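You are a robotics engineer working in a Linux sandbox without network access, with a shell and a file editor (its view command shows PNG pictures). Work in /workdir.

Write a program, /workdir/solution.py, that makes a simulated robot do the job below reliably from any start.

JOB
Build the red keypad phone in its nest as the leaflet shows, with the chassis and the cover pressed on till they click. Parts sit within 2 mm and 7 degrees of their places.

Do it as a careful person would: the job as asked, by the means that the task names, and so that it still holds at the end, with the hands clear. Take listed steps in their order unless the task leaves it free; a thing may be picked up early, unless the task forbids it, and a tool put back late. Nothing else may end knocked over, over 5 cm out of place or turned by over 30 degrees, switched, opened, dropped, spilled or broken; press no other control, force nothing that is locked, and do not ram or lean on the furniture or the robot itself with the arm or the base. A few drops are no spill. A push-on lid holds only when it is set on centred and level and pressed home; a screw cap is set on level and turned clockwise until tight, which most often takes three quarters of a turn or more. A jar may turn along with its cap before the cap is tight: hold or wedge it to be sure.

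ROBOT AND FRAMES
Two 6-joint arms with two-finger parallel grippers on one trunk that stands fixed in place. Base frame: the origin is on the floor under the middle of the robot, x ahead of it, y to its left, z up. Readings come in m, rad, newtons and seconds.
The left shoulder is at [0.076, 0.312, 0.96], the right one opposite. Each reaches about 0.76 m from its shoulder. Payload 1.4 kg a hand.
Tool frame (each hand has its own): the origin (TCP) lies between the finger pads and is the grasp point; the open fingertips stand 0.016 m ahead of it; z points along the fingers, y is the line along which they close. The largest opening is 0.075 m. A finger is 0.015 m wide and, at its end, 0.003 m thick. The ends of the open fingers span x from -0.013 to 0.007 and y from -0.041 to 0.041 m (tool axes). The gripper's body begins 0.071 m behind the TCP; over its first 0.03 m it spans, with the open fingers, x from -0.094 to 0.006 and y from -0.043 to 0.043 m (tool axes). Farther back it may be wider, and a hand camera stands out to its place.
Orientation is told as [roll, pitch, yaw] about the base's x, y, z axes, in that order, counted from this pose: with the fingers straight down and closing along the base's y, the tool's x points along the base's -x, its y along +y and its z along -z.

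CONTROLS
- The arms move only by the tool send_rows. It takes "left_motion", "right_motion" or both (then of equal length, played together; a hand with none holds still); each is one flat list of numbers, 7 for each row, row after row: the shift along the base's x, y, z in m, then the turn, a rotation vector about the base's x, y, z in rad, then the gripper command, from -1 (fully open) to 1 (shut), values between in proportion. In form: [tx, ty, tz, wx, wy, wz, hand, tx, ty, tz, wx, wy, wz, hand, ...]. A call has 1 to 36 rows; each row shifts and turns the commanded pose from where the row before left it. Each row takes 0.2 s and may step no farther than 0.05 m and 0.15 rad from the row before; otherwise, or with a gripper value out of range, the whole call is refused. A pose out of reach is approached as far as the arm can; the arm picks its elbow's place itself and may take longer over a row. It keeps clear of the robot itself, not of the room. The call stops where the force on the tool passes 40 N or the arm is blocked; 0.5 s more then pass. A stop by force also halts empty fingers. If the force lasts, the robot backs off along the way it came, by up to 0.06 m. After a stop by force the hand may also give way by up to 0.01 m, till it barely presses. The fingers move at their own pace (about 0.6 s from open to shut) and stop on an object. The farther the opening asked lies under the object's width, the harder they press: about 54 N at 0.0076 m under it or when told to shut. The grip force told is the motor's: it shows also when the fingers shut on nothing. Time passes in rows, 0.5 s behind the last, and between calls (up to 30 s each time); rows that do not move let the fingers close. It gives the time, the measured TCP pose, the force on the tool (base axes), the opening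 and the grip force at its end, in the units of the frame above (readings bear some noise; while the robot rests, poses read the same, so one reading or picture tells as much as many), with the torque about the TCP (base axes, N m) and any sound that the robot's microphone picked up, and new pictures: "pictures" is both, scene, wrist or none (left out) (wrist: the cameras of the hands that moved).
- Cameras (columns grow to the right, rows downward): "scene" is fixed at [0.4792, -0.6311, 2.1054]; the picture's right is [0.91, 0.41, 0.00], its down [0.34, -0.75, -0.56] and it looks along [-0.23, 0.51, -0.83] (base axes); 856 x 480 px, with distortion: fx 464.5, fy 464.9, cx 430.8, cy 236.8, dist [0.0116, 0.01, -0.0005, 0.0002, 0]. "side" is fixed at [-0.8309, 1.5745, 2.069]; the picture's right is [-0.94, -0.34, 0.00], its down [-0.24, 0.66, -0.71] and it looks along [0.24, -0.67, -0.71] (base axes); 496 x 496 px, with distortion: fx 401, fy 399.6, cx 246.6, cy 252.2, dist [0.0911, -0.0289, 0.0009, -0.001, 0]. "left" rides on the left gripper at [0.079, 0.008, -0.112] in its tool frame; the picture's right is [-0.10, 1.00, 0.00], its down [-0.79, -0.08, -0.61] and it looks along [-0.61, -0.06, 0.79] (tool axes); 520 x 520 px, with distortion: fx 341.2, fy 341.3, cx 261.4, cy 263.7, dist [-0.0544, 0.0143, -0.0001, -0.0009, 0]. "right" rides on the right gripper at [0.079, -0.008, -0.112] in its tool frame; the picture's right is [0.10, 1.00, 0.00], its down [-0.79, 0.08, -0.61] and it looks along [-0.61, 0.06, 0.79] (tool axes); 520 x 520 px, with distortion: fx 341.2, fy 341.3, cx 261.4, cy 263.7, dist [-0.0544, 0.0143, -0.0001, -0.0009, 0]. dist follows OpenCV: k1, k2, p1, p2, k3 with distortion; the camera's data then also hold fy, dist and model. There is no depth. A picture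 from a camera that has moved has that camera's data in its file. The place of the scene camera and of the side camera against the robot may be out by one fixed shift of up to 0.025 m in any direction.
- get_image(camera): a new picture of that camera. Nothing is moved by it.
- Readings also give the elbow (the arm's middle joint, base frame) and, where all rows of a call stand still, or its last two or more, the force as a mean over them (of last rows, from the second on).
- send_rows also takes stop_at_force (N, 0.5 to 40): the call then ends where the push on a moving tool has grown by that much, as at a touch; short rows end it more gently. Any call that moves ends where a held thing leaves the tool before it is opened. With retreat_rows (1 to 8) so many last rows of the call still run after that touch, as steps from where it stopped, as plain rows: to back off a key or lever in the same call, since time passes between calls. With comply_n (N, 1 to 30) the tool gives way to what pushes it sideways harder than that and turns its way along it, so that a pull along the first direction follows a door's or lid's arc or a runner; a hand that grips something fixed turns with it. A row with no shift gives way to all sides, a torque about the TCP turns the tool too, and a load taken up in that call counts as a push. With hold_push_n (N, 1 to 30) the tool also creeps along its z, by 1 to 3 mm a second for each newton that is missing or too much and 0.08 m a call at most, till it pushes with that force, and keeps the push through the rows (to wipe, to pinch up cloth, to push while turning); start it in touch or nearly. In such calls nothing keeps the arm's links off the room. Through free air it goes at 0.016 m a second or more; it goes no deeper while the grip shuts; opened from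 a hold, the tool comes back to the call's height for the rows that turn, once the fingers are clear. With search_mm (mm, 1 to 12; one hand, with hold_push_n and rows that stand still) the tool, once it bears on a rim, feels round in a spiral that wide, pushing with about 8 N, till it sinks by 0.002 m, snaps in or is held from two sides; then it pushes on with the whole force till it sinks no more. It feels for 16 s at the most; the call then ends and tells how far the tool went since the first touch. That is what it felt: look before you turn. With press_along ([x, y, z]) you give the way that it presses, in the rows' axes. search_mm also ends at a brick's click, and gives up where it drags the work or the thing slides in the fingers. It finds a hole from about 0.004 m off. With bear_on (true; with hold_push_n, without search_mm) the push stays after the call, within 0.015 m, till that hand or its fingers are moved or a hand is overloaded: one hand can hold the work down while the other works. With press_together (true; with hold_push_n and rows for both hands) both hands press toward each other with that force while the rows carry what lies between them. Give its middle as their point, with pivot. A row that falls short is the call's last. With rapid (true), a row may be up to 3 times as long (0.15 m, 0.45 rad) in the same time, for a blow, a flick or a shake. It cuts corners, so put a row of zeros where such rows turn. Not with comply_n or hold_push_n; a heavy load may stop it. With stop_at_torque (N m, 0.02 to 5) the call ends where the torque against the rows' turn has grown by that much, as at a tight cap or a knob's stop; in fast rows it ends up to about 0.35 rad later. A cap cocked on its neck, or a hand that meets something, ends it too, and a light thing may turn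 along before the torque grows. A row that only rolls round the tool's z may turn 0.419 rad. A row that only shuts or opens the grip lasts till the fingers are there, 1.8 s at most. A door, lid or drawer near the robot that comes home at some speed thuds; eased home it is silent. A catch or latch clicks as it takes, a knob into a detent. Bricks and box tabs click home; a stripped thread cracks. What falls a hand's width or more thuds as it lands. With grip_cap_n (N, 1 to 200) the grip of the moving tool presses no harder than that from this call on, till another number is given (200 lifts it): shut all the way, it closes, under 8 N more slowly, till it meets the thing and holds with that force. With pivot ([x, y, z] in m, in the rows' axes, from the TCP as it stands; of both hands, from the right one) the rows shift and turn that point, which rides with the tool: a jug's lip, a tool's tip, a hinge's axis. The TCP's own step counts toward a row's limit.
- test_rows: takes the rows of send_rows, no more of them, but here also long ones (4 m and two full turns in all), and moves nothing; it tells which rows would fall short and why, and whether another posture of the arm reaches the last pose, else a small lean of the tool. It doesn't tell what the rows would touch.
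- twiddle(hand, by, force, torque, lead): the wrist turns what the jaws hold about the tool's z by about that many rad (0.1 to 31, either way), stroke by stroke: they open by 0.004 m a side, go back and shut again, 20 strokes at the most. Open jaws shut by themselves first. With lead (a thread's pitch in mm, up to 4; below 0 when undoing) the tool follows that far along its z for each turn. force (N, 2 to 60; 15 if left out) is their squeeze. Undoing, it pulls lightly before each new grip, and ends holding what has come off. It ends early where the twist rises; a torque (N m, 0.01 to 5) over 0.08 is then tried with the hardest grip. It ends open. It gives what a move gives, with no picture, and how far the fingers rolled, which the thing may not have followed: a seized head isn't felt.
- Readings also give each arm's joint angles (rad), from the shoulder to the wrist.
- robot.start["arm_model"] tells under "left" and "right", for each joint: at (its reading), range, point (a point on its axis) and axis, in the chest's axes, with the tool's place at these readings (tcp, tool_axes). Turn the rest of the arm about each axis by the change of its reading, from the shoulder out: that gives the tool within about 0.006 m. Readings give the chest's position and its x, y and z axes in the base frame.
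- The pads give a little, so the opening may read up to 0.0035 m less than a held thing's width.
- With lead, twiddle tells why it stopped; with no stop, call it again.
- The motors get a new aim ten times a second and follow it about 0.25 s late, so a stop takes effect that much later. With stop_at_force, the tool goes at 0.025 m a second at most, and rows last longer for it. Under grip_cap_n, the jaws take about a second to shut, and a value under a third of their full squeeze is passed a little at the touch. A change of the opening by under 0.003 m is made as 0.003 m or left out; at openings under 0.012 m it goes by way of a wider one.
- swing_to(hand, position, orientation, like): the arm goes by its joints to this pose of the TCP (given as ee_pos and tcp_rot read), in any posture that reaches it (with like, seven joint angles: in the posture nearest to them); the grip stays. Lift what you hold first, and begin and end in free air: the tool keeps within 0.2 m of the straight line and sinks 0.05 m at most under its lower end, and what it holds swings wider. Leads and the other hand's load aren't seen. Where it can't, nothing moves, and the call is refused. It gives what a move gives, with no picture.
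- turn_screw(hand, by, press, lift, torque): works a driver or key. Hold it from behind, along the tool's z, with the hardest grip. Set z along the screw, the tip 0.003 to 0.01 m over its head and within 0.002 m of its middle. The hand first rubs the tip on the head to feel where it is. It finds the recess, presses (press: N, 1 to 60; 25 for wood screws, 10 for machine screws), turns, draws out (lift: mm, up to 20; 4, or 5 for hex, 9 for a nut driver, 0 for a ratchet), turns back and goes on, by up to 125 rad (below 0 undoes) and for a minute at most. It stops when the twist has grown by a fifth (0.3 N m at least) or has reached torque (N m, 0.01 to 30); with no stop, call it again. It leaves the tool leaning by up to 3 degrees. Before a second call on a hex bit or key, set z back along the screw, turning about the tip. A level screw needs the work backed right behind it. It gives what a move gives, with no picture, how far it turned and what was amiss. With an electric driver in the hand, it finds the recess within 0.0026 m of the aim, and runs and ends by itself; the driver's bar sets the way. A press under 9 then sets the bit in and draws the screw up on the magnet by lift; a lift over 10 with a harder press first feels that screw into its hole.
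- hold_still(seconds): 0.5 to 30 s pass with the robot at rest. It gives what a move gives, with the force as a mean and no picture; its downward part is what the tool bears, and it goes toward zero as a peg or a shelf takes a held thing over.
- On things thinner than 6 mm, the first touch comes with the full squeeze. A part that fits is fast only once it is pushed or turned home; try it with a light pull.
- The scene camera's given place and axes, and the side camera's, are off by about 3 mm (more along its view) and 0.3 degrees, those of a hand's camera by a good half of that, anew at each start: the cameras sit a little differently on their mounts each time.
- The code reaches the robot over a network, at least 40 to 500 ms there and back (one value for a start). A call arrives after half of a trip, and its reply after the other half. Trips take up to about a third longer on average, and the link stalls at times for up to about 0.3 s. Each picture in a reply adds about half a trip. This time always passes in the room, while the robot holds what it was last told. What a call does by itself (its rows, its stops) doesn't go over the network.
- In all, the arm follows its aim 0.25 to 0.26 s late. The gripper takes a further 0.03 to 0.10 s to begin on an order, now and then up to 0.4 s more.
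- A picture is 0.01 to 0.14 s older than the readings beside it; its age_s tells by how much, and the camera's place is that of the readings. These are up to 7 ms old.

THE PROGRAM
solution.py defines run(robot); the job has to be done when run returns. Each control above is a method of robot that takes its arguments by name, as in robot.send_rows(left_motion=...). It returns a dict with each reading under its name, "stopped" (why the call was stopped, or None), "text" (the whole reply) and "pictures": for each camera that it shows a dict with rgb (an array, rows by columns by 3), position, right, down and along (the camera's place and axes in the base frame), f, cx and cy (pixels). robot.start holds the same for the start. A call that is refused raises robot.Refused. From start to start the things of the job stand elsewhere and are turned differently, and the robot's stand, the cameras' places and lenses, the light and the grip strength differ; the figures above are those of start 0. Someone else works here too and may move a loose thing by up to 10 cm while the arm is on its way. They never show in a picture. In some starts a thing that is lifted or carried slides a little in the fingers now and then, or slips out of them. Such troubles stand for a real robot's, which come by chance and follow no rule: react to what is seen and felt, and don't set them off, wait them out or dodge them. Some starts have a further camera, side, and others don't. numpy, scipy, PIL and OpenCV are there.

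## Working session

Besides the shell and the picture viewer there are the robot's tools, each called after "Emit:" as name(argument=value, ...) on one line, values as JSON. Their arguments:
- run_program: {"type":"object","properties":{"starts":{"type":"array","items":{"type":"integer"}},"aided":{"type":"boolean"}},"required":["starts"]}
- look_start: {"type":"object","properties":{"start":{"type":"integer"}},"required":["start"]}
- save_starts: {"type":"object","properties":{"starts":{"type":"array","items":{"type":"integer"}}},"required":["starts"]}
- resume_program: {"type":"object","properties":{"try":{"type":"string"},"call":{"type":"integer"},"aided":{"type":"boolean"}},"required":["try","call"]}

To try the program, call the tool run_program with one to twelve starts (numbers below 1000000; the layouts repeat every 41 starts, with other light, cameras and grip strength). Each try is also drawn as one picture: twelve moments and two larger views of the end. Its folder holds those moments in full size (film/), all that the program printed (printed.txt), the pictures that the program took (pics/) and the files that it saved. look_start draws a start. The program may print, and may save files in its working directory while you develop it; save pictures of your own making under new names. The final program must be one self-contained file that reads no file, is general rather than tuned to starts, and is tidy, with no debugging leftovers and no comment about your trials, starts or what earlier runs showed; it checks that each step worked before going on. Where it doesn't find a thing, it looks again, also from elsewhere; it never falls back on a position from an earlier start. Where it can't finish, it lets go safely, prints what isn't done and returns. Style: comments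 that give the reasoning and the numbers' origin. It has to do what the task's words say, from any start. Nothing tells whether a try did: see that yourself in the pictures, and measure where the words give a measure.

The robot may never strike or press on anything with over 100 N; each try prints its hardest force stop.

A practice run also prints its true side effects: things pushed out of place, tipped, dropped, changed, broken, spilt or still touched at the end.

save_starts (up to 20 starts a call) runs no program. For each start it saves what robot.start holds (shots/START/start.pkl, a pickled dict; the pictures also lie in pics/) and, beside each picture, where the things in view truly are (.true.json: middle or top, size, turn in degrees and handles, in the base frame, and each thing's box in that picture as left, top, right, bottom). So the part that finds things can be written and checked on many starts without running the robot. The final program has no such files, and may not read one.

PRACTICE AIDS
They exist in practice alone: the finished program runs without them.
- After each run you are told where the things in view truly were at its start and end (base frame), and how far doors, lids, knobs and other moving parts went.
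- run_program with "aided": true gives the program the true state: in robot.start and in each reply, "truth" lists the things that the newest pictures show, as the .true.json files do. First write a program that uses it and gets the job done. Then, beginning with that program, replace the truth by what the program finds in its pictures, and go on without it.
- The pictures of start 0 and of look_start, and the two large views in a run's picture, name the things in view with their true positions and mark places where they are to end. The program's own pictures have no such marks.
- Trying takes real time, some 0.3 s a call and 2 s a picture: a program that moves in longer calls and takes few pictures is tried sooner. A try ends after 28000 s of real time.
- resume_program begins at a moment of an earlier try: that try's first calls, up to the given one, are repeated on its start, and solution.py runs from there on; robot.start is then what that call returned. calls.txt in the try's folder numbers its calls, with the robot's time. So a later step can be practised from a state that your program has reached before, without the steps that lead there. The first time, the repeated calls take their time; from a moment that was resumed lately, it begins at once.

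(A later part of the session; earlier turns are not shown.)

```bash
cd /workdir && cat src/70_job.py dev/hooks.py dev/run1.py
```

```text
# ----------------------------------------------------------------- the job

SEATED = (0.3, 0.3, 0, 0, 0, 0.4)       # a part has some play in its seat, and so has the phone in the nest
PECKS = 6
CLICK_PUSH = 34                         # N: push fits take up to 30 N, and the robot stops itself at 40


class Job:
    """Picking, placing and pressing, each checked by the hand's camera."""

    def __init__(self, robot):
        self.world = World(robot)

    def seat_of(self, step):
        return self.world[step.host].frame @ flat_pose(*np.array(step.seat) * MM)

    def miss_of(self, step):
        """The part's place against its seat: shifts in mm and turns in degrees."""
        return step_between(self.seat_of(step), self.world[step.part].frame) / UNITS

    def pick(self, step, grip, exact):
        """Take the part; if exact, only at the grip's height."""
        world, arm, part = self.world, grip.arm, self.world[step.part]
        root = part.chain()[-1]

        def look():
            edges = world.look(arm, root, part)
            share, alike = edges.agreement(part)[0], resemblance(edges.view, world.known, part)
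            note('pick ', arm.miss(part.frame @ grip.hold), edges.agreement(part), alike)
            if share < 0.3 or alike < 0.25:
                raise Lost(part)

        world.make_way(arm)
        world.attend(arm, root)
        opening = min(grip.width + 0.012, FULL_OPENING)
        arm.travel(raised(part.frame @ grip.hold, 0.025), opening)
        look()
        arm.adjust(raised(part.frame @ grip.hold, part.shape.high[0, 2] + 0.002))
        look()
        for attempt in range(4):
            # Where the height matters little, the fingertips go down till they meet the ground.
            depth = 0 if exact else (1.5 + 2 * attempt) * MM
            for _ in range(3):
                arm.reach(raised(part.frame @ grip.hold, -depth), (1.2, 1.5, 0.5), 5 if exact else 3)
                look()
                if (np.abs(arm.miss(part.frame @ grip.hold)) < (1.6, 2.2, 0.7 if exact else 9)).all():
                    break
            if (np.abs(arm.miss(part.frame @ grip.hold)) > 4).any() and exact:
                break
            arm.relax(6, 0, grip_cap_n=step.squeeze)
            # The jaws centre the part between them.
            held = inverse(arm.hand.place) @ part.frame
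            held[1, 3] = 0
            ground = part.host.frame if part.host else np.eye(4)
            part.put(inverse(ground) @ arm.hand.place @ held, np.maximum(part.doubt / UNITS, (1, 1, 0.1, 1, 1, 2)), part.host)
            edges = world.look(arm, root, part)
            held = inverse(arm.hand.place) @ part.frame
            off = step_between(inverse(grip.hold), held) / UNITS
            note('held ', off, edges.agreement(part), 'opening', (arm.opening - grip.width) / MM, arm.reply[arm.side + '_grip_force'])
            if -3.8 * MM < arm.opening - grip.width < 2 * MM and (abs(off[2]) < 1.0 + 0.2 * attempt or not exact):
                held[1, 3] = 0
                part.put(held, (0.2, 1, 0.2, 3, 2, 2) if grip.yaw % 180 else (1, 0.2, 0.2, 2, 3, 2), arm.hand)
                arm.load, arm.load_width = part, arm.opening
                return
            part.doubt[2] = min(part.doubt[2], 0.1 * MM) if exact else part.doubt[2]
            arm.relax(3, opening, pictures='none')
        raise Trouble(f'the fingers get no hold on the {part.name}')

    def let_go(self, arm, place, doubt, host):
        """Open the fingers a little and rise clear of the part."""
        part, arm.load = arm.load, None
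        part.put(inverse(host.frame) @ place, doubt, host)
        arm.relax(3, arm.load_width + 0.0055, pictures='none')
        arm.rise(0.018, pictures='none')

    def set_down(self, arm, stage):
        """Leave the held part on the bench by the nest, for another grip."""
        world, part, nest = self.world, arm.load, self.world['nest']
        world.attend(arm, nest)
        arm.travel(raised(stage, 0.018) @ inverse(part.place))
        world.look(arm, nest, part)
        for _ in range(3):
            arm.adjust(raised(stage, -0.003) @ inverse(part.place))
            world.look(arm, nest, part)
            note('stage', step_between(stage, part.frame) / UNITS)
            if part.frame[2, 3] < BENCH_Z + 1.5 * MM:
                break
        self.let_go(arm, flat_pose(*part.frame[:2, 3], BENCH_Z, yaw_of(part.frame)), (2, 2, 0.3, 0.3, 0.3, 5), nest)
        arm.send([arm.aim] * 2, min(arm.opening + 0.02, FULL_OPENING))
        edges = world.look(arm, nest, part)
        note('staged', step_between(part.expected, part.place) / UNITS, edges.agreement(part))
        part.put(part.place, (1.5, 1.5, 0.1, 0.1, 0.1, 3), nest)

    def insert(self, step, arm):
        """Lower the held part into its seat and let go; True if it was seen to sink in.

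        The soft arm comes down up to 1 mm off its aim, and a pocket has 0.6 mm of play. So a part
        that lands on the wall is slid toward the middle, and if it doesn't sink, lifted and lowered anew.
        """
        world, part, nest = self.world, arm.load, self.world['nest']

        def goal(height):
            return raised(self.seat_of(step), height * MM) @ inverse(part.place)

        def look(word):
            edges = world.look(arm, nest, part)
            note(word, self.miss_of(step), 'slid', step_between(part.expected, part.place) / UNITS, edges.agreement(part), truth(part))
            return self.miss_of(step)

        def is_in(miss):
            # If it rests true to its seat yet high, the fingertips are on the wall and it will drop in.
            aside = np.abs(miss[:2]).max()
            turned = abs(miss[5]) * DEG * part.shape.size.max() / 2 / MM
            return (miss[2] < step.wall / 2 + 0.2 and aside < 1.4) or (aside + turned / 2 < 0.45 and miss[2] < step.wall + 2)

        world.attend(arm, nest)
        arm.travel(goal(18))
        look('over ')
        for _ in range(PECKS):
            for _ in range(3):
                arm.reach(goal(step.wall + 2.5 - min(step.tip, 0)), (0.6, 0.6, 1.0), 4)
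                if np.abs(look('hover')[:2]).max() < 1.2:
                    break
            arm.adjust(goal(-1))
            miss = look('down ')
            for _ in range(2):
                if not is_in(miss) and np.abs(miss[:2]).max() < 2.5:
                    arm.shove(goal(0))
                    miss = look('slide')
            if is_in(miss):
                break
        self.let_go(arm, raised(part.frame, -miss[2] * MM), (1, 1, 0.1, 0.1, 0.1, 2), world[step.host])
        return miss[2] < step.wall / 2 + 0.2

    def side_views(self, step, grip):
        """Two views of a seat from 50 mm to either side: one alone can't tell a raised part from a shifted one."""
        world, arm, part, views = self.world, grip.arm, self.world[step.part], []
        for side in (-1, 1):
            aside = self.seat_of(step) @ flat_pose(0, 0, 0.018, grip.yaw * DEG) @ flat_pose(0.01, side * 0.05, 0, -grip.yaw * DEG)
            arm.travel(aside @ grip.hold, straight=True)
            views.append(world.look(arm, world['nest'], part).view.pin(part.host))
        return views

    def is_seated(self, step, views, sank):
        """Tell whether the part lies flat in its seat, or aslant on one of the walls."""
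        world, part, seat = self.world, self.world[step.part], flat_pose(*np.array(step.seat) * MM)
        size, wall = part.shape.size[:2], step.wall * MM
        ways = [seat] + [nudged(seat, np.r_[1.3 * MM * np.array(side), wall / 2, np.arcsin(wall / size[::-1] * [side[1], -side[0]]), 0])
                         for side in ((1, 0), (-1, 0), (0, 1), (0, -1))]
        trials = []
        for number, way in enumerate(ways):
            part.put(way, (1, 1, 0.4, *(0.8 * MM / size[::-1] / DEG), 3), part.host)
            slide_to_fit(views, world.known, part)
            found = fit_views(views, world.known, [part], (3.01, 2.5, 2), [part], 0.6)
            # A part that was seen to sink in most likely lies flat, so a slant has to fit clearly better.
            favour = (0.15 if sank else 0.03) * (number == 0)
            trials.append((np.mean([edges.agreement(part, 0.6)[0] for edges in found] or 0) + favour, part.place))
        share, place = max(trials, key=lambda trial: trial[0])
        part.put(place, (1.5, 1.5, 0.7, 3, 3, 4), part.host)
        miss, alike = self.miss_of(step), max(resemblance(view, world.known, part) for view in views)
        # How high its highest corner is, less the 0.3 degrees that a fit's tilt may be out.
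        lift = miss[2] + np.maximum(np.abs(miss[[4, 3]]) - 0.3, 0) * DEG @ size / 2 / MM
        note('rest ', miss, 'lift', lift, np.array([trial[0] for trial in trials]) * 10, alike, truth(part))
        if share < 0.3 or alike < 0.25:
            raise Lost(part)
        if lift > 0.55 * step.wall or np.abs(miss[:2]).max() > 1.6 or abs(miss[5]) > 6:
            return False
        part.put(seat @ flat_pose(*miss[:2] * MM, 0, miss[5] * DEG), SEATED, part.host)
        return True

    def touch(self, arm, axes, point):
        """Shut the fingers and set their tips lightly on a point; returns the hand's pose for it."""
        nest = self.world['nest']
        spot = inverse(nest.frame) @ pose(axes, point - fingertip(axes))
        arm.travel(raised(nest.frame @ spot, 0.014), straight=True, pictures='none')
        arm.send([arm.aim] * 6, 0, grip_cap_n=20)
        self.world.look(arm, nest)
        arm.reach(raised(nest.frame @ spot, 0.003), (1.2, 1.2, 1.5))
        arm.adjust(raised(nest.frame @ spot, -0.002), pictures='none')
        note('touch', arm.miss(nest.frame @ spot))
        return nest.frame @ spot

    def nudge(self, step, grip):
        """Draw a part that lies aslant on a wall downhill with a fingertip, till the far walls stop it.

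        Only the fingertips' edge touches it, on its low side: their flat end would level it again.
        """
        arm, part, seat = grip.arm, self.world[step.part], self.seat_of(step)
        miss = self.miss_of(step)
        downhill = np.array([miss[4], -miss[3]]) * DEG * part.shape.size[:2] / (step.wall * MM) - miss[:2] / 2
        downhill /= np.abs(downhill).max()
        point = apply(part.frame, [*downhill * part.shape.size[:2] * (0.1, 0.17), part.shape.high[0, 2]])
        leans = [seat[:3, :3] @ tool_axes(grip.yaw * DEG, lean * DEG) for lean in (15, -15, 25, 35)]
        axes = max(leans, key=lambda axes: min(0.15, arm.room(pose(axes, point - fingertip(axes)))))
        self.touch(arm, axes, point)
        way = seat[:3, :2] @ downhill * (np.abs(miss[:2]).max() + 1.5) * MM
        start = arm.hand.place
        arm.shove(flat_pose(*way) @ arm.hand.place, 6)
        note('nudge', downhill, step_between(seat, seat @ pose(np.eye(3), (arm.hand.place - start)[:3, 3] @ seat[:3, :3]))[:3] / MM, truth(part))
        arm.rise(0.018, pictures='none')

    def press(self, step, grip):
        """Press the middle of a part with the shut fingertips, harder and harder, till it clicks."""
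        arm, part = grip.arm, self.world[step.part]
        for along in (-2.7, -30, 30):
            self.touch(arm, (part.frame @ grip.hold)[:3, :3], apply(part.frame, [along * MM, 0, part.shape.size[2]]))
            start, push, clicked = arm.aim, 0, False
            while not clicked and push < CLICK_PUSH and start[2, 3] - arm.aim[2, 3] < 0.14:
                # The arm gives about 2 mm for each newton, so these steps come up to the push from below.
                deeper = raised(arm.aim, -np.clip((CLICK_PUSH + 1 - push) * 1.5 * MM, 0.004, 0.016))
                reply = arm.send(line(arm.aim, deeper, 0.008) + [deeper] * 2, pictures='none')
                clicked = any(sound in reply['text'] for sound in ('snap', 'click'))
                push = np.inf if reply['stopped'] else reply[arm.side + '_force'][2]
                note('push ', push, (start - arm.aim)[2, 3] / MM)
            arm.send(line(arm.aim, raised(start, 0.025), 0.02), pictures='none')
            arm.strain = np.zeros(6)
            if clicked:
                arm.send([arm.aim] * 3, FULL_OPENING)
                part.put(raised(part.place, -0.7 * MM), (0.5, 0.5, 0.5, 0, 0, 0.5), part.host)
                self.world.look(arm, self.world['nest'], part)
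                note('pressed', self.miss_of(step), truth(part))
                part.put(part.place, SURE, part.host)
                return
        raise Trouble(f'the {part.name} does not click')

    def fit_part(self, step, failed):
        """One try at bringing a part from where it lies into its seat; True if it lies there afterwards."""
        self.grip, stage = plan(self.world, step, self.seat_of(step), failed)
        grip = self.grip
        note('grip', *name_of(grip), 'direct' if stage is None else 'staged')
        failed.append(name_of(grip))
        self.pick(step, grip, exact=stage is None)
        failed.clear()
        if stage is not None:
            self.set_down(grip.arm, stage)
            return False
        sank = self.insert(step, grip.arm)
        # A thin part can't be taken out again, so nudging is all that can be done for it.
        for nudges_left in reversed(range(3 if step.tip > 0 else 9)):
            if self.is_seated(step, self.side_views(step, grip), sank):
                return True
            if nudges_left:
                self.nudge(step, grip)
        return False

    def recover(self, step, trouble):
        """Get the hand clear and empty, and find again what was lost."""
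        world, arm = self.world, self.grip.arm
        note('TROUBLE', trouble, truth(world[step.part]))
        if arm.load:
            self.set_down(arm, min(stages(world, arm.load), key=lambda stage: awkwardness(self.grip, stage)))
        arm.rise(0.02, pictures='none')
        if isinstance(trouble, Lost) and trouble.thing.name in KITS:
            world.find(trouble.thing, [], [arm])
        if isinstance(trouble, Lost) and trouble.thing is world[step.part]:
            world.refind(arm, trouble.thing)

    def assemble(self, step):
        failed, self.grip = [], None
        for _ in range(10):
            try:
                if self.fit_part(step, failed):
                    break
            except Trouble as trouble:
                if self.grip is None:
                    raise
                self.recover(step, trouble)
        else:
            raise Trouble(f'the {step.part} does not go into its seat')
        if step.part in CLICKING:
            self.press(step, self.grip)

# ---- dev hooks
import pickle, os, time, json, traceback
np.set_printoptions(precision=1, suppress=True, linewidth=220, floatmode='fixed')
DEV = dict(calls=0, looks=0, clock=0.0)
def note(*a):
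    if a[0] in ('spot',) and not CONFIG.get('spots'): return
    with open('log.txt', 'a') as fh:
        print(f"[{DEV['calls']}|{DEV['looks']}|{DEV['clock']:.0f}]", *[f'{x:.2f}' if isinstance(x, (float, np.floating)) else (f'({x[0]:.2f} {x[1]})' if isinstance(x, tuple) else x) for x in a], file=fh)
def truth(part):
    t = DEV.get('truth', {}).get(part.name)
    return '' if not t else f"T[{t['centre'][0]*1000:.0f} {t['centre'][1]*1000:.0f} {t['foot_top_z'][0]*1000-740:.0f} y{t['yaw']:.0f} t{t.get('tilt', 0)}]"
class Spy:
    def __init__(s, robot): s.r = robot; s.start = robot.start; s.Refused = robot.Refused
    def __getattr__(s, name):
        f = getattr(s.r, name)
        def call(**kw):
            o = f(**kw); DEV['calls'] += 1; DEV['clock'] = o.get('clock') or DEV['clock']
            if o.get('truth') and o.get('pictures'): DEV['truth'] = {t['name']: t for t in o['truth']}
            extra = [l for l in o['text'].split('\n') if not l.startswith(('left_', 'right_', 'clock', 'chest', 'pictures', 'truth', 'taken')) and l.strip() != 'taken' and 'joints allow' not in l and 'stops so far' not in l and 'every row is in' not in l]
            if extra: note('   reply:', ' / '.join(extra)[:300])
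            with open('replies.pkl', 'ab') as fh: pickle.dump((DEV['calls'], name, kw, {k: v for k, v in o.items() if k != 'pictures'}), fh)
            return o
        return call
def state_of(world):
    name = lambda t: t.name if t else None
    things = list(world.things.values()) + [t for a in world.arms.values() for t in (a.hand, a.camera)]
    return dict(things={t.name: {**{k: v for k, v in vars(t).items() if k not in ('shape', 'host')}, 'host': name(t.host)} for t in things},
                known=[t.name for t in world.known], world={k: v for k, v in vars(world).items() if k not in ('arms', 'things', 'known')},
                arms={s: {k: (name(v) if k == 'load' else v) for k, v in vars(a).items() if k not in ('robot', 'hand', 'camera')} for s, a in world.arms.items()})
def load_state(world, st):
    things = {t.name: t for t in list(world.things.values()) + [t for a in world.arms.values() for t in (a.hand, a.camera)]}
    for n, d in st['things'].items(): vars(things[n]).update({**d, 'host': things.get(d['host'])})
    world.known = [things[n] for n in st['known']]; vars(world).update(st['world'])
    for s, d in st['arms'].items(): vars(world.arms[s]).update({**d, 'load': things.get(d.get('load'))})
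def record(world, arm, root, view, edges):
    DEV['looks'] += 1
    os.makedirs('looks', exist_ok=True)
    st = state_of(world)
    for a in st['arms'].values(): a['reply'] = {k: v for k, v in a['reply'].items() if k != 'pictures'}
    e = None if edges is None else dict(u=view.pixels(edges.in_camera()), r=edges.misses(), w=edges.weight, t=edges.trust, owner=[edges.things[i].name for i in edges.owner])
    pic = dict(rgb=cv2.imencode('.png', view.rgb)[1], f=view.focal[0], fy=view.focal[1], cx=view.centre[0], cy=view.centre[1], dist=view.dist)
    pickle.dump(dict(state=st, side=arm.side, root=root.name, pic=pic, opening=view.opening, read=view.read, edges=e, truth=DEV.get('truth'), calls=DEV['calls']), open(f"looks/{DEV['looks']:03d}.pkl", 'wb'))
    if edges is None or edges.agreement()[0] < 0.5: note('   weak look', root.name, edges and edges.agreement())
def checkpoint(world, index):
    pickle.dump(dict(state=state_of(world), dev=DEV, index=index), open(f'check{index}.pkl', 'wb'))
    note('=== step', index, STEPS[index].part if index < len(STEPS) else 'end')
def begin(robot):
    spy = Spy(robot)
    if CONFIG.get('resume'):
        folder, index = CONFIG['resume']
        spy.start = pickle.load(open(f'/workdir/runs/{folder}/start.pkl', 'rb'))
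        ck = pickle.load(open(f'/workdir/runs/{folder}/check{index}.pkl', 'rb')); DEV.update(ck['dev'])
        job = Job(spy); load_state(job.world, ck['state'])
    else:
        job, index = Job(spy), None
    pickle.dump(spy.start, open('start.pkl', 'wb'))
    return job, index
def run(robot):
    job, index = begin(robot)
    try:
        if index is None:
            job.world.survey(); index = 0
        for i in range(index, CONFIG.get('until', len(STEPS))):
            checkpoint(job.world, i)
            job.assemble(STEPS[i])
        checkpoint(job.world, i + 1)
    except Exception: traceback.print_exc()
```

```bash
cd /workdir && cat src/10_geom.py src/20_shapes.py src/25_models.py src/35_find.py
```

```text
from collections import namedtuple

import cv2
import numpy as np
from scipy.optimize import linprog
from scipy.spatial.transform import Rotation

MM = 0.001
DEG = np.pi / 180
UNITS = np.repeat([MM, DEG], 3)


# ---------------------------------------------------------------- geometry

def turn(vector):
    return Rotation.from_rotvec(vector).as_matrix()


def turn_of(matrix):
    return Rotation.from_matrix(matrix).as_rotvec()


def pose(rotation, position):
    frame = np.eye(4)
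    frame[:3, :3], frame[:3, 3] = rotation, position
    return frame


def flat_pose(x, y, z, yaw=0.0):
    return pose(turn([0, 0, yaw]), [x, y, z])


def inverse(frame):
    return pose(frame[:3, :3].T, -frame[:3, :3].T @ frame[:3, 3])


def apply(frame, points):
    return np.asarray(points) @ frame[:3, :3].T + frame[:3, 3]


def nudged(frame, step):
    """The frame after a shift step[:3] and a turn step[3:] in its own axes."""
    return frame @ pose(turn(step[3:]), step[:3])


def step_between(start, end):
    """The step for which nudged(start, step) is end."""
    relative = inverse(start) @ end
    return np.r_[relative[:3, 3], turn_of(relative[:3, :3])]


def yaw_of(frame):
    return np.arctan2(frame[1, 0], frame[0, 0])


def wrapped(angle):
    return (angle + np.pi) % (2 * np.pi) - np.pi


def nearest_turn(matrix):
    left, _, right = np.linalg.svd(matrix)
    return left @ right

# ------------------------------------------------------------------ shapes

BENCH_Z = 0.740
BENCH, BLUE, NAVY, TEAL = (195, 180, 145), (75, 170, 210), (55, 85, 165), (45, 120, 115)
RED, ORANGE, YELLOW, GREEN = (185, 55, 50), (230, 135, 45), (235, 195, 55), (45, 125, 65)
WHITE, STEEL, PLATE, GREY = (228, 228, 218), (195, 192, 185), (165, 165, 165), (140, 142, 150)
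SMOKE, SLATE, BLACK = (70, 65, 65), (60, 60, 60), (40, 40, 42)
GOLD, BRASS, LENS = (215, 170, 70), (165, 125, 40), (36, 33, 68)
SIDE_SHADE = 0.6


def slab(length, width, z0, z1, colour, at=(0, 0), radius=0.0, wall=np.inf, trust=1.0):
    """An upright block; with a wall it is open at the top, like a tray."""
    x, y = at
    return dict(low=(x - length / 2, y - width / 2, z0), high=(x + length / 2, y + width / 2, z1),
                colour=colour, radius=radius, wall=wall, trust=trust)


def patch(length, width, z, colour, at=(0, 0), radius=0.0, trust=1.0):
    return slab(length, width, z, z + 0.02, colour, at, radius, trust=trust)


def disc(diameter, z, colour, at=(0, 0), trust=1.0):
    return patch(diameter, diameter, z, colour, at, diameter / 2, trust)


def ridge(length, width, z, at):
    """The thin wall round a pocket, which shows as a dark line."""
    return patch(length, width, z, None, at, trust=0.6)


class Shape:
    """Upright blocks with rounded corners, and points along their upper and lower rims."""

    def __init__(self, *blocks):
        self.low, self.high, self.radius, self.wall = (np.array([b[key] for b in blocks], float) * MM
                                                       for key in ('low', 'high', 'radius', 'wall'))
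        self.colour = np.array([b['colour'] for b in blocks if b['colour'] is not None], float)
        self.middle = (self.low + self.high)[:, :2] / 2
        self.straight = (self.high - self.low)[:, :2] / 2 - self.radius[:, None]
        self.size = self.high.max(0) - self.low.min(0)
        rows = []
        for number, entry in enumerate(blocks):
            low, high = self.low[number, 2], self.high[number, 2]
            # A lower rim lies in its own shadow and is the less sure one.
            rims = [(high, 1.0)] + [(low, 0.4)] * int(high - low > 0.6 * MM)
            for height, trust in rims * (entry['trust'] > 0):
                for spot, along, spacing in self.rim(number):
                    rows.append([*spot, height, *along, 0, spacing, trust * entry['trust'], number])
        rows = np.array(rows)
        self.points, self.along, self.spacing, self.trust = rows[:, :3], rows[:, 3:6], rows[:, 6], rows[:, 7]
        self.block = rows[:, 8].astype(int)
        self.lines = self.block >= len(self.colour)
        self.lot = (np.arange(len(rows)) * 0.618034) % 1

    def rim(self, number):
        middle, straight, radius = self.middle[number], self.straight[number], self.radius[number]
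        spacing = np.clip((straight.max() + radius) / 12, 0.7 * MM, 4 * MM)
        for quarter in range(4):
            out = np.round([np.cos(quarter * np.pi / 2), np.sin(quarter * np.pi / 2)])
            along = np.array([-out[1], out[0]])
            half = straight @ np.abs(along) - (0.6 * MM if radius == 0 else 0)
            count = int(2 * half / spacing + 0.7)
            for share in (np.arange(count) + 0.5) / max(count, 1):
                yield middle + out * (straight + radius) + along * half * (2 * share - 1), along, spacing
            count = int(radius * np.pi / 2 / spacing + 0.3)
            for angle in (np.arange(count) + 0.5) / max(count, 1) * np.pi / 2:
                ray = out * np.cos(angle) + along * np.sin(angle)
                yield middle + (out + along) * straight + ray * radius, (-ray[1], ray[0]), spacing


FINGER_PIECES = [
    [(5.4, 0, 15.1), (-6.3, 0, 15.1), (6.3, 2.5, 15.6), (-6.3, 2.5, 15.1), (6.4, 7.4, -12.2), (6.4, 0, -12.2),
     (-26.2, 0, -12.2)],
    [(6.4, 7.4, -12.2), (6.4, 0, -12.2), (-26.2, 0, -12.2), (6.8, 25.5, -57), (6.8, 0, -57), (-58, 0, -57),
     (-20, 27, -57)]]
FINGER_OUTLINE = [(5.39, 0, 15.09), (-6.28, 0, 15.08), (-35.6, 0, -25), (6.26, 2.51, 15.56), (6.35, 7.35, -12.16),
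                  (6.74, 20.63, -45)]
BODY_BELOW = 0.29


def finger_points(points, side, opening):
    points = np.array(points, float) * MM
    points[:, 1] = side * (points[:, 1] + opening / 2)
    return points



# The parts as measured in close pictures, in mm. A part's x runs from the earpiece end of the
# phone to its microphone end, and its origin is the middle of its underside.
SHAPES = {
    'nest': Shape(slab(163.1, 91.5, 0, 7.85, PLATE, trust=0), patch(163.1, 91.5, 7.9, PLATE, trust=0.5),
                  patch(9.05, 51.9, 9.1, YELLOW, (-75.45, 0)),
                  *[slab(24.85, 4.75, 8.1, 11.5, BLACK, (x * 54.83, y * 30)) for x in (-1, 1) for y in (-1, 1)],
                  *[slab(4.45, 16.45, 8.1, 11.5, BLACK, (x * 65, y * 19.7)) for x in (-1, 1) for y in (-1, 1)]),
    'face shell': Shape(slab(124.2, 54.2, 0, 4.1, RED, radius=8, wall=1.5),
                        patch(34.8, 33.8, 2.1, SMOKE, (-23.45, 0), 1), patch(2.9, 11.8, 2.1, SMOKE, (-53.4, 0), 1.4),
                        *[patch(6.5, 11.6, 2.1, SMOKE, (7.45 + 8.2 * row, y), 1.2)
                          for row in range(5) for y in (-13, 0, 13)]),
    'earpiece': Shape(slab(9.8, 18, 0.6, 4.5, BLACK), patch(7.85, 15.3, 5.15, STEEL),
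                      *[patch(2, 2.3, 5.3, GOLD, (0, y)) for y in (-5, 5)]),
    'microphone': Shape(slab(9, 12.9, 1.1, 4.85, ORANGE), disc(5.8, 5.25, STEEL)),
    'display': Shape(slab(42, 39.9, 0, 5.05, STEEL, trust=0), patch(42, 39.9, 5.1, STEEL),
                     patch(15.7, 18, 5.35, ORANGE, (13.3, 0)), patch(3.1, 14, 5.4, BLACK, (6.9, 0))),
    'keypad': Shape(slab(44, 42, 0, 4.55, WHITE, trust=0), patch(44, 42, 4.6, WHITE), patch(2.9, 24, 5.1, GREEN, (-20, 0)),
                    *[disc(3.05, 5, GREY, (7.95 * row + 0.4, y)) for row in range(-2, 3) for y in (-13, 0, 13)]),
    'main board': Shape(slab(116.2, 47.3, 0.3, 1.25, GREEN), patch(32, 30, 3.2, STEEL, (-26, 0)),
                        patch(18, 21, 3.2, STEEL, (17, -6.5)), patch(7.7, 8.6, 2.95, STEEL, (54.1, 0))),
    'chassis': Shape(slab(124, 54, 0, 7.1, GREY, radius=8), slab(17.4, 27.6, 7.1, 11, SLATE, (-2.7, 0)),
                     slab(17.5, 27.7, 11, 11.9, STEEL, (-2.7, 0), wall=0.9),
                     *[patch(1.7, 2.7, 11.5, GOLD, (x, y)) for x in (-5.3, -2.7, -0.1) for y in (-4, 4)],
                     *[patch(3.3, 2.1, 7.45, GOLD, (10.7, y)) for y in (-4, 0, 4)],
                     ridge(13.45, 11, 7.65, (-50.8, 15.6)), ridge(15.4, 14.8, 7.65, (-50.8, -8.2)),
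                     ridge(17.3, 26, 7.65, (-33.1, 0)), ridge(12, 17.9, 7.65, (-18.3, 0)),
                     ridge(40.3, 46.1, 7.65, (28, 0)), ridge(10.4, 32, 7.65, (53.4, 0))),
    'vibration motor': Shape(slab(8.9, 16.1, 2.6, 4.2, BRASS), slab(8.9, 16.1, 0.7, 2.6, GREEN),
                             patch(5.2, 12.6, 4.45, PLATE, radius=1)),
    'torch lamp': Shape(slab(11, 9.1, 0.3, 5.45, WHITE), disc(4.2, 5.9, YELLOW)),
    'camera': Shape(slab(13, 13, 0.4, 4.85, SLATE), disc(5.7, 5.4, LENS, trust=0.6)),
    'aerial': Shape(slab(6.8, 29.9, 0.4, 5.8, ORANGE)),
    'loudspeaker': Shape(slab(14.6, 23.6, 0.5, 5.7, NAVY), patch(9.7, 19, 6.2, SLATE, radius=3.5)),
    'test card': Shape(slab(15.2, 24.85, 0.3, 0.8, TEAL), patch(15.2, 16.75, 0.85, YELLOW, (0, -4.05))),
    'small battery': Shape(slab(38.1, 44.1, 0.5, 5.75, BLACK), patch(7.3, 40.4, 6.1, YELLOW, (-13.55, 0))),
    'battery cover': Shape(slab(124, 54, 0, 8.1, RED, radius=8), disc(6.8, 9.1, WHITE, (-50.6, 15.55)),
                           disc(9.2, 9.5, SMOKE, (-50.8, -8.2))),
}

# Each mat is a kit tray: its parts lie on risers at these spots, about 10 mm over the bench.
RISER_TOP = {'left mat': 10, 'right mat': 10.3}
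KITS = {'left mat': {'face shell': (0, -108.1), 'main board': (0, -22.2), 'display': (-42.1, 56),
                     'keypad': (42.1, 56), 'earpiece': (-42.1, 122.1), 'microphone': (42.1, 122.1)},
        'right mat': {'small battery': (-56, 51.9), 'aerial': (6.1, 51.9), 'loudspeaker': (58.1, 51.9),
                      'camera': (-66.1, 120), 'torch lamp': (-22, 120), 'vibration motor': (22.1, 120),
                      'test card': (66.2, 120)}}
# A riser is about 0.8 times as long and as wide as its part.
SHAPES.update({mat: Shape(slab(190, 300, 0, 3, BLUE, radius=8),
                          *[slab(*SHAPES[name].size[:2] * 0.8 / MM, 3, RISER_TOP[mat], BLUE, spot, trust=0)
                            for name, spot in kit.items()]) for mat, kit in KITS.items()})


# ----------------------------------------------------------------- finding

def colour_cast(views):
    """What a camera adds to the tints, judged by the bench, which fills most of a view from above."""
    seen = np.concatenate([tints(view.smooth[view.free][::7]) for view in views]) - tints(BENCH)
    cast_now = np.zeros(3)
    for width in (0.25, 0.15, 0.08):
        cast_now = np.median(seen[np.abs(seen - cast_now)[:, :2].max(1) < width], 0)
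    return cast_now


def unlikeness(seen, colour):
    """0 for the same colour, 1 for another one. Glare pales strong colours, shadows darken all."""
    wanted = tints(colour)
    off = seen - wanted
    spread = 0.09 + 0.3 * np.hypot(wanted[..., 0], wanted[..., 1])
    return 1 - np.exp(-0.5 * ((off[..., :2] ** 2).sum(-1) / spread ** 2 + (off[..., 2] / 0.55) ** 2))


def top_grid(part, count, share=1.0):
    """A grid of points over this share of a part's top, in its own frame."""
    steps = np.linspace(-share / 2, share / 2, count)
    x, y = np.meshgrid(steps * part.shape.size[0], steps * part.shape.size[1])
    return np.c_[x.ravel(), y.ravel(), np.full(count * count, part.shape.high[0, 2])]


def resemblance(view, things, part):
    """How far (0 to 1) the picture has the part's colours rather than those of what is behind it."""
    spots, eye = apply(part.frame, top_grid(part, 15, 0.85)), view.camera.frame[:3, 3]
    _, colours, owner = cast(things, eye, spots - eye)
    behind = hues(cast([thing for thing in things if thing is not part], eye, spots - eye)[1])
    pixels = view.project(spots)
    seen = hues(view.colours(pixels[None]).clip(0))[0] - view.cast * [1, 1, 0.4]
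    # 0 at the colour behind, 1 at the part's; a spot counts by how much these two differ.
    step = hues(colours) - behind
    weight = (step ** 2).sum(1) + 1e-9
    share = np.clip(((seen - behind) * step).sum(1) / weight, 0, 1)
    weight = np.minimum(weight, 0.1) * (owner == things.index(part)) * view.shows(pixels)
    return (share * weight).sum() / (weight.sum() + 0.05)


def heights(things, points):
    """The height of the topmost surface over each point of the bench."""
    above = np.r_[points[:, :2].mean(0), 50]
    rays = np.c_[points[:, :2], np.full(len(points), BENCH_Z)] - above
    return above[2] + rays[:, 2] * cast(things, above, rays)[0]


def rested(things, part, frame):
    """How the part lies when it is let down on the things at this frame's x, y and turn."""
    level = flat_pose(*frame[:2, 3], 0, yaw_of(frame))
    grid = top_grid(part, 15, 0.95) * [1, 1, 0]
    # Its underside is the plane that is lowest at its middle of all those that clear the things.
    z, *slope = linprog([1, 0, 0], -np.c_[np.ones(len(grid)), grid[:, :2]], -heights(things, apply(level, grid)),
                        bounds=[(None, None), (-1, 1), (-1, 1)]).x
    return level @ pose(turn(np.arctan([slope[1], -slope[0], 0])), [0, 0, z])


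def sightings(view, group, others, area, cell, count=3):
    """Likely places (score, frame) of group[0], with what it carries, in the area (x0, x1, y0, y1).

    The picture is laid flat on the level of the thing's top, and the thing's colours as seen
    from above are slid over it at every turn. A cell counts as far as it looks more like the
    thing than like the grounds; a band round the thing counts against it if it looks alike too.
    """
    thing = group[0]
    frame, size = thing.frame, thing.shape.size
    radius = np.hypot(*size[:2]) / 2 + 3 * cell
    half = int(radius / cell)
    xs, ys = (np.arange(low - half * cell, high + half * cell, cell) for low, high in (area[:2], area[2:]))
    level = frame[2, 3] + thing.shape.high[0, 2]
    grid = np.stack(np.broadcast_arrays(xs[:, None], ys, level), -1)
    pixels, eye = view.project(grid), view.camera.frame[:3, 3]
    seen, shown = tints(view.colours(pixels)) - view.cast, view.shows(pixels)
    behind = cast(others, eye, (grid - eye).reshape(-1, 3))[1].reshape(grid.shape)
    grounds = [behind, BENCH] + [BLUE] * bool(others and thing.name not in KITS)
    ground = np.min([unlikeness(seen, colour) for colour in grounds], 0)

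    steps = np.arange(-2 * half, 2 * half + 1) * cell / 2
    spots = apply(frame, np.stack(np.broadcast_arrays(steps[:, None], steps, size[2]), -1).reshape(-1, 3))
    above = frame[:3, 3] + [0, 0, 50]
    _, colours, owner = cast(group, above, spots - above)
    covered = (owner >= 0).reshape(len(steps), -1).astype(np.float32)
    palette, which, amount = np.unique(colours[owner >= 0], axis=0, return_inverse=True, return_counts=True)
    layers = []
    for number, colour in enumerate(palette):
        gain = (ground - unlikeness(seen, colour)) * shown
        if amount[number] >= 8:
            stencil = np.zeros(len(owner), np.float32)
            stencil[np.nonzero(owner >= 0)[0][which.ravel() == number]] = 1
            # The small marks tell which way round the thing lies, so they count the more.
            layers.append((gain, stencil.reshape(covered.shape) * min(3, float(amount.max() / amount[number]) ** 0.5)))
        if number == amount.argmax():
            layers.append((-np.maximum(gain, 0), cv2.dilate(covered, np.ones((9, 9))) - covered))

    turn_step = min(15 * DEG, 1.5 * cell / radius)
    yaws = np.linspace(-np.pi, np.pi, 2 * int(np.pi / turn_step), endpoint=False)
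    best, best_yaw = -np.inf, 0
    for yaw in yaws:
        warp = cv2.getRotationMatrix2D((2 * half, 2 * half), yaw / DEG, 1)
        score = sum(cv2.matchTemplate(gain.astype(np.float32), cv2.blur(cv2.warpAffine(stencil, warp, covered.shape),
                                                                        (3, 3))[::2, ::2], cv2.TM_CCORR)
                    for gain, stencil in layers) / covered.sum() * 4
        best, best_yaw = np.maximum(best, score), np.where(score > best, yaw, best_yaw)
    found = []
    rows, columns = np.indices(best.shape)
    while len(found) < count and best.max() > 0.1:
        row, column = np.unravel_index(best.argmax(), best.shape)
        found.append((best.max(), flat_pose(xs[row + half], ys[column + half], frame[2, 3], best_yaw[row, column])))
        best[np.hypot(rows - row, columns - column) * cell < size[:2].min() / 2 + cell] = 0
    return found


def settle_camera(views):
    """Correct the camera's place on the hand by the outline of the open fingers in these views."""
    view, camera = views[0], views[0].camera
    # The dark fingers stay put while the ground changes, so the brightest picture shows them clean.
    bright = np.max([other.smooth.max(2) for other in views], 0)
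    corners = np.array([finger_points(FINGER_OUTLINE, side, view.opening) for side in (-1, 1)])
    spots = [(a, b, share) for a, b, count in ((0, 1, 5), (1, 2, 25), (3, 4, 20), (4, 5, 15), (0, 3, 2))
             for share in np.linspace(0.15, 0.8, count)]
    points = np.concatenate([[side[a] + (side[b] - side[a]) * share for a, b, share in spots] for side in corners])
    ahead = points + 1e-3 * np.concatenate([[side[b] - side[a] for a, b, _ in spots] for side in corners])
    inner = np.repeat([finger_points([(0, 2, -10)], side, view.opening)[0] for side in (-1, 1)], len(spots), 0)
    given, step = camera.place, np.zeros(6)
    firmness = np.repeat([1 / (1.5 * MM) ** 2, 1 / (0.17 * DEG) ** 2], 3)

    def shown(where, step):
        return view.pixels(apply(inverse(nudged(given, step)), where))

    for reach in (14, 10, 8, 6, 4, 3, 2, 2):
        pixels = shown(points, step)
        normal = (shown(ahead, step) - pixels)[:, ::-1] * [-1, 1]
        normal *= np.sign(((pixels - shown(inner, step)) * normal).sum(1, keepdims=True))
        normal /= np.linalg.norm(normal, axis=1, keepdims=True)
        across = np.arange(-reach, reach + 0.01, 0.25)
        grid = (pixels[:, None] + normal[:, None] * across[:, None]).astype(np.float32)
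        profile = cv2.remap(bright, grid[..., 0], grid[..., 1], cv2.INTER_CUBIC)
        rise = np.gradient(profile, axis=1) * (profile < 170)
        peak = np.maximum(rise - 0.7 * rise.max(1, keepdims=True), 0) + 1e-9
        peak *= np.abs(across - across[rise.argmax(1), None]) < 1.5
        misses = -(peak * across).sum(1) / peak.sum(1)
        weight = 4 * (rise.max(1) > 4) / (1 + (misses / (reach / 8 + 0.1)) ** 2)
        slopes = np.stack([((shown(points, step + 1e-5 * unit) - pixels) * normal).sum(1) / 1e-5 for unit in np.eye(6)], 1)
        step -= np.linalg.solve(slopes.T @ (slopes * weight[:, None]) + np.diag(firmness),
                                slopes.T @ (weight * misses) + firmness * step)
    camera.put(nudged(given, step), SURE, camera.host)
    for other in views:
        other.free = other.free_of_hand()
```

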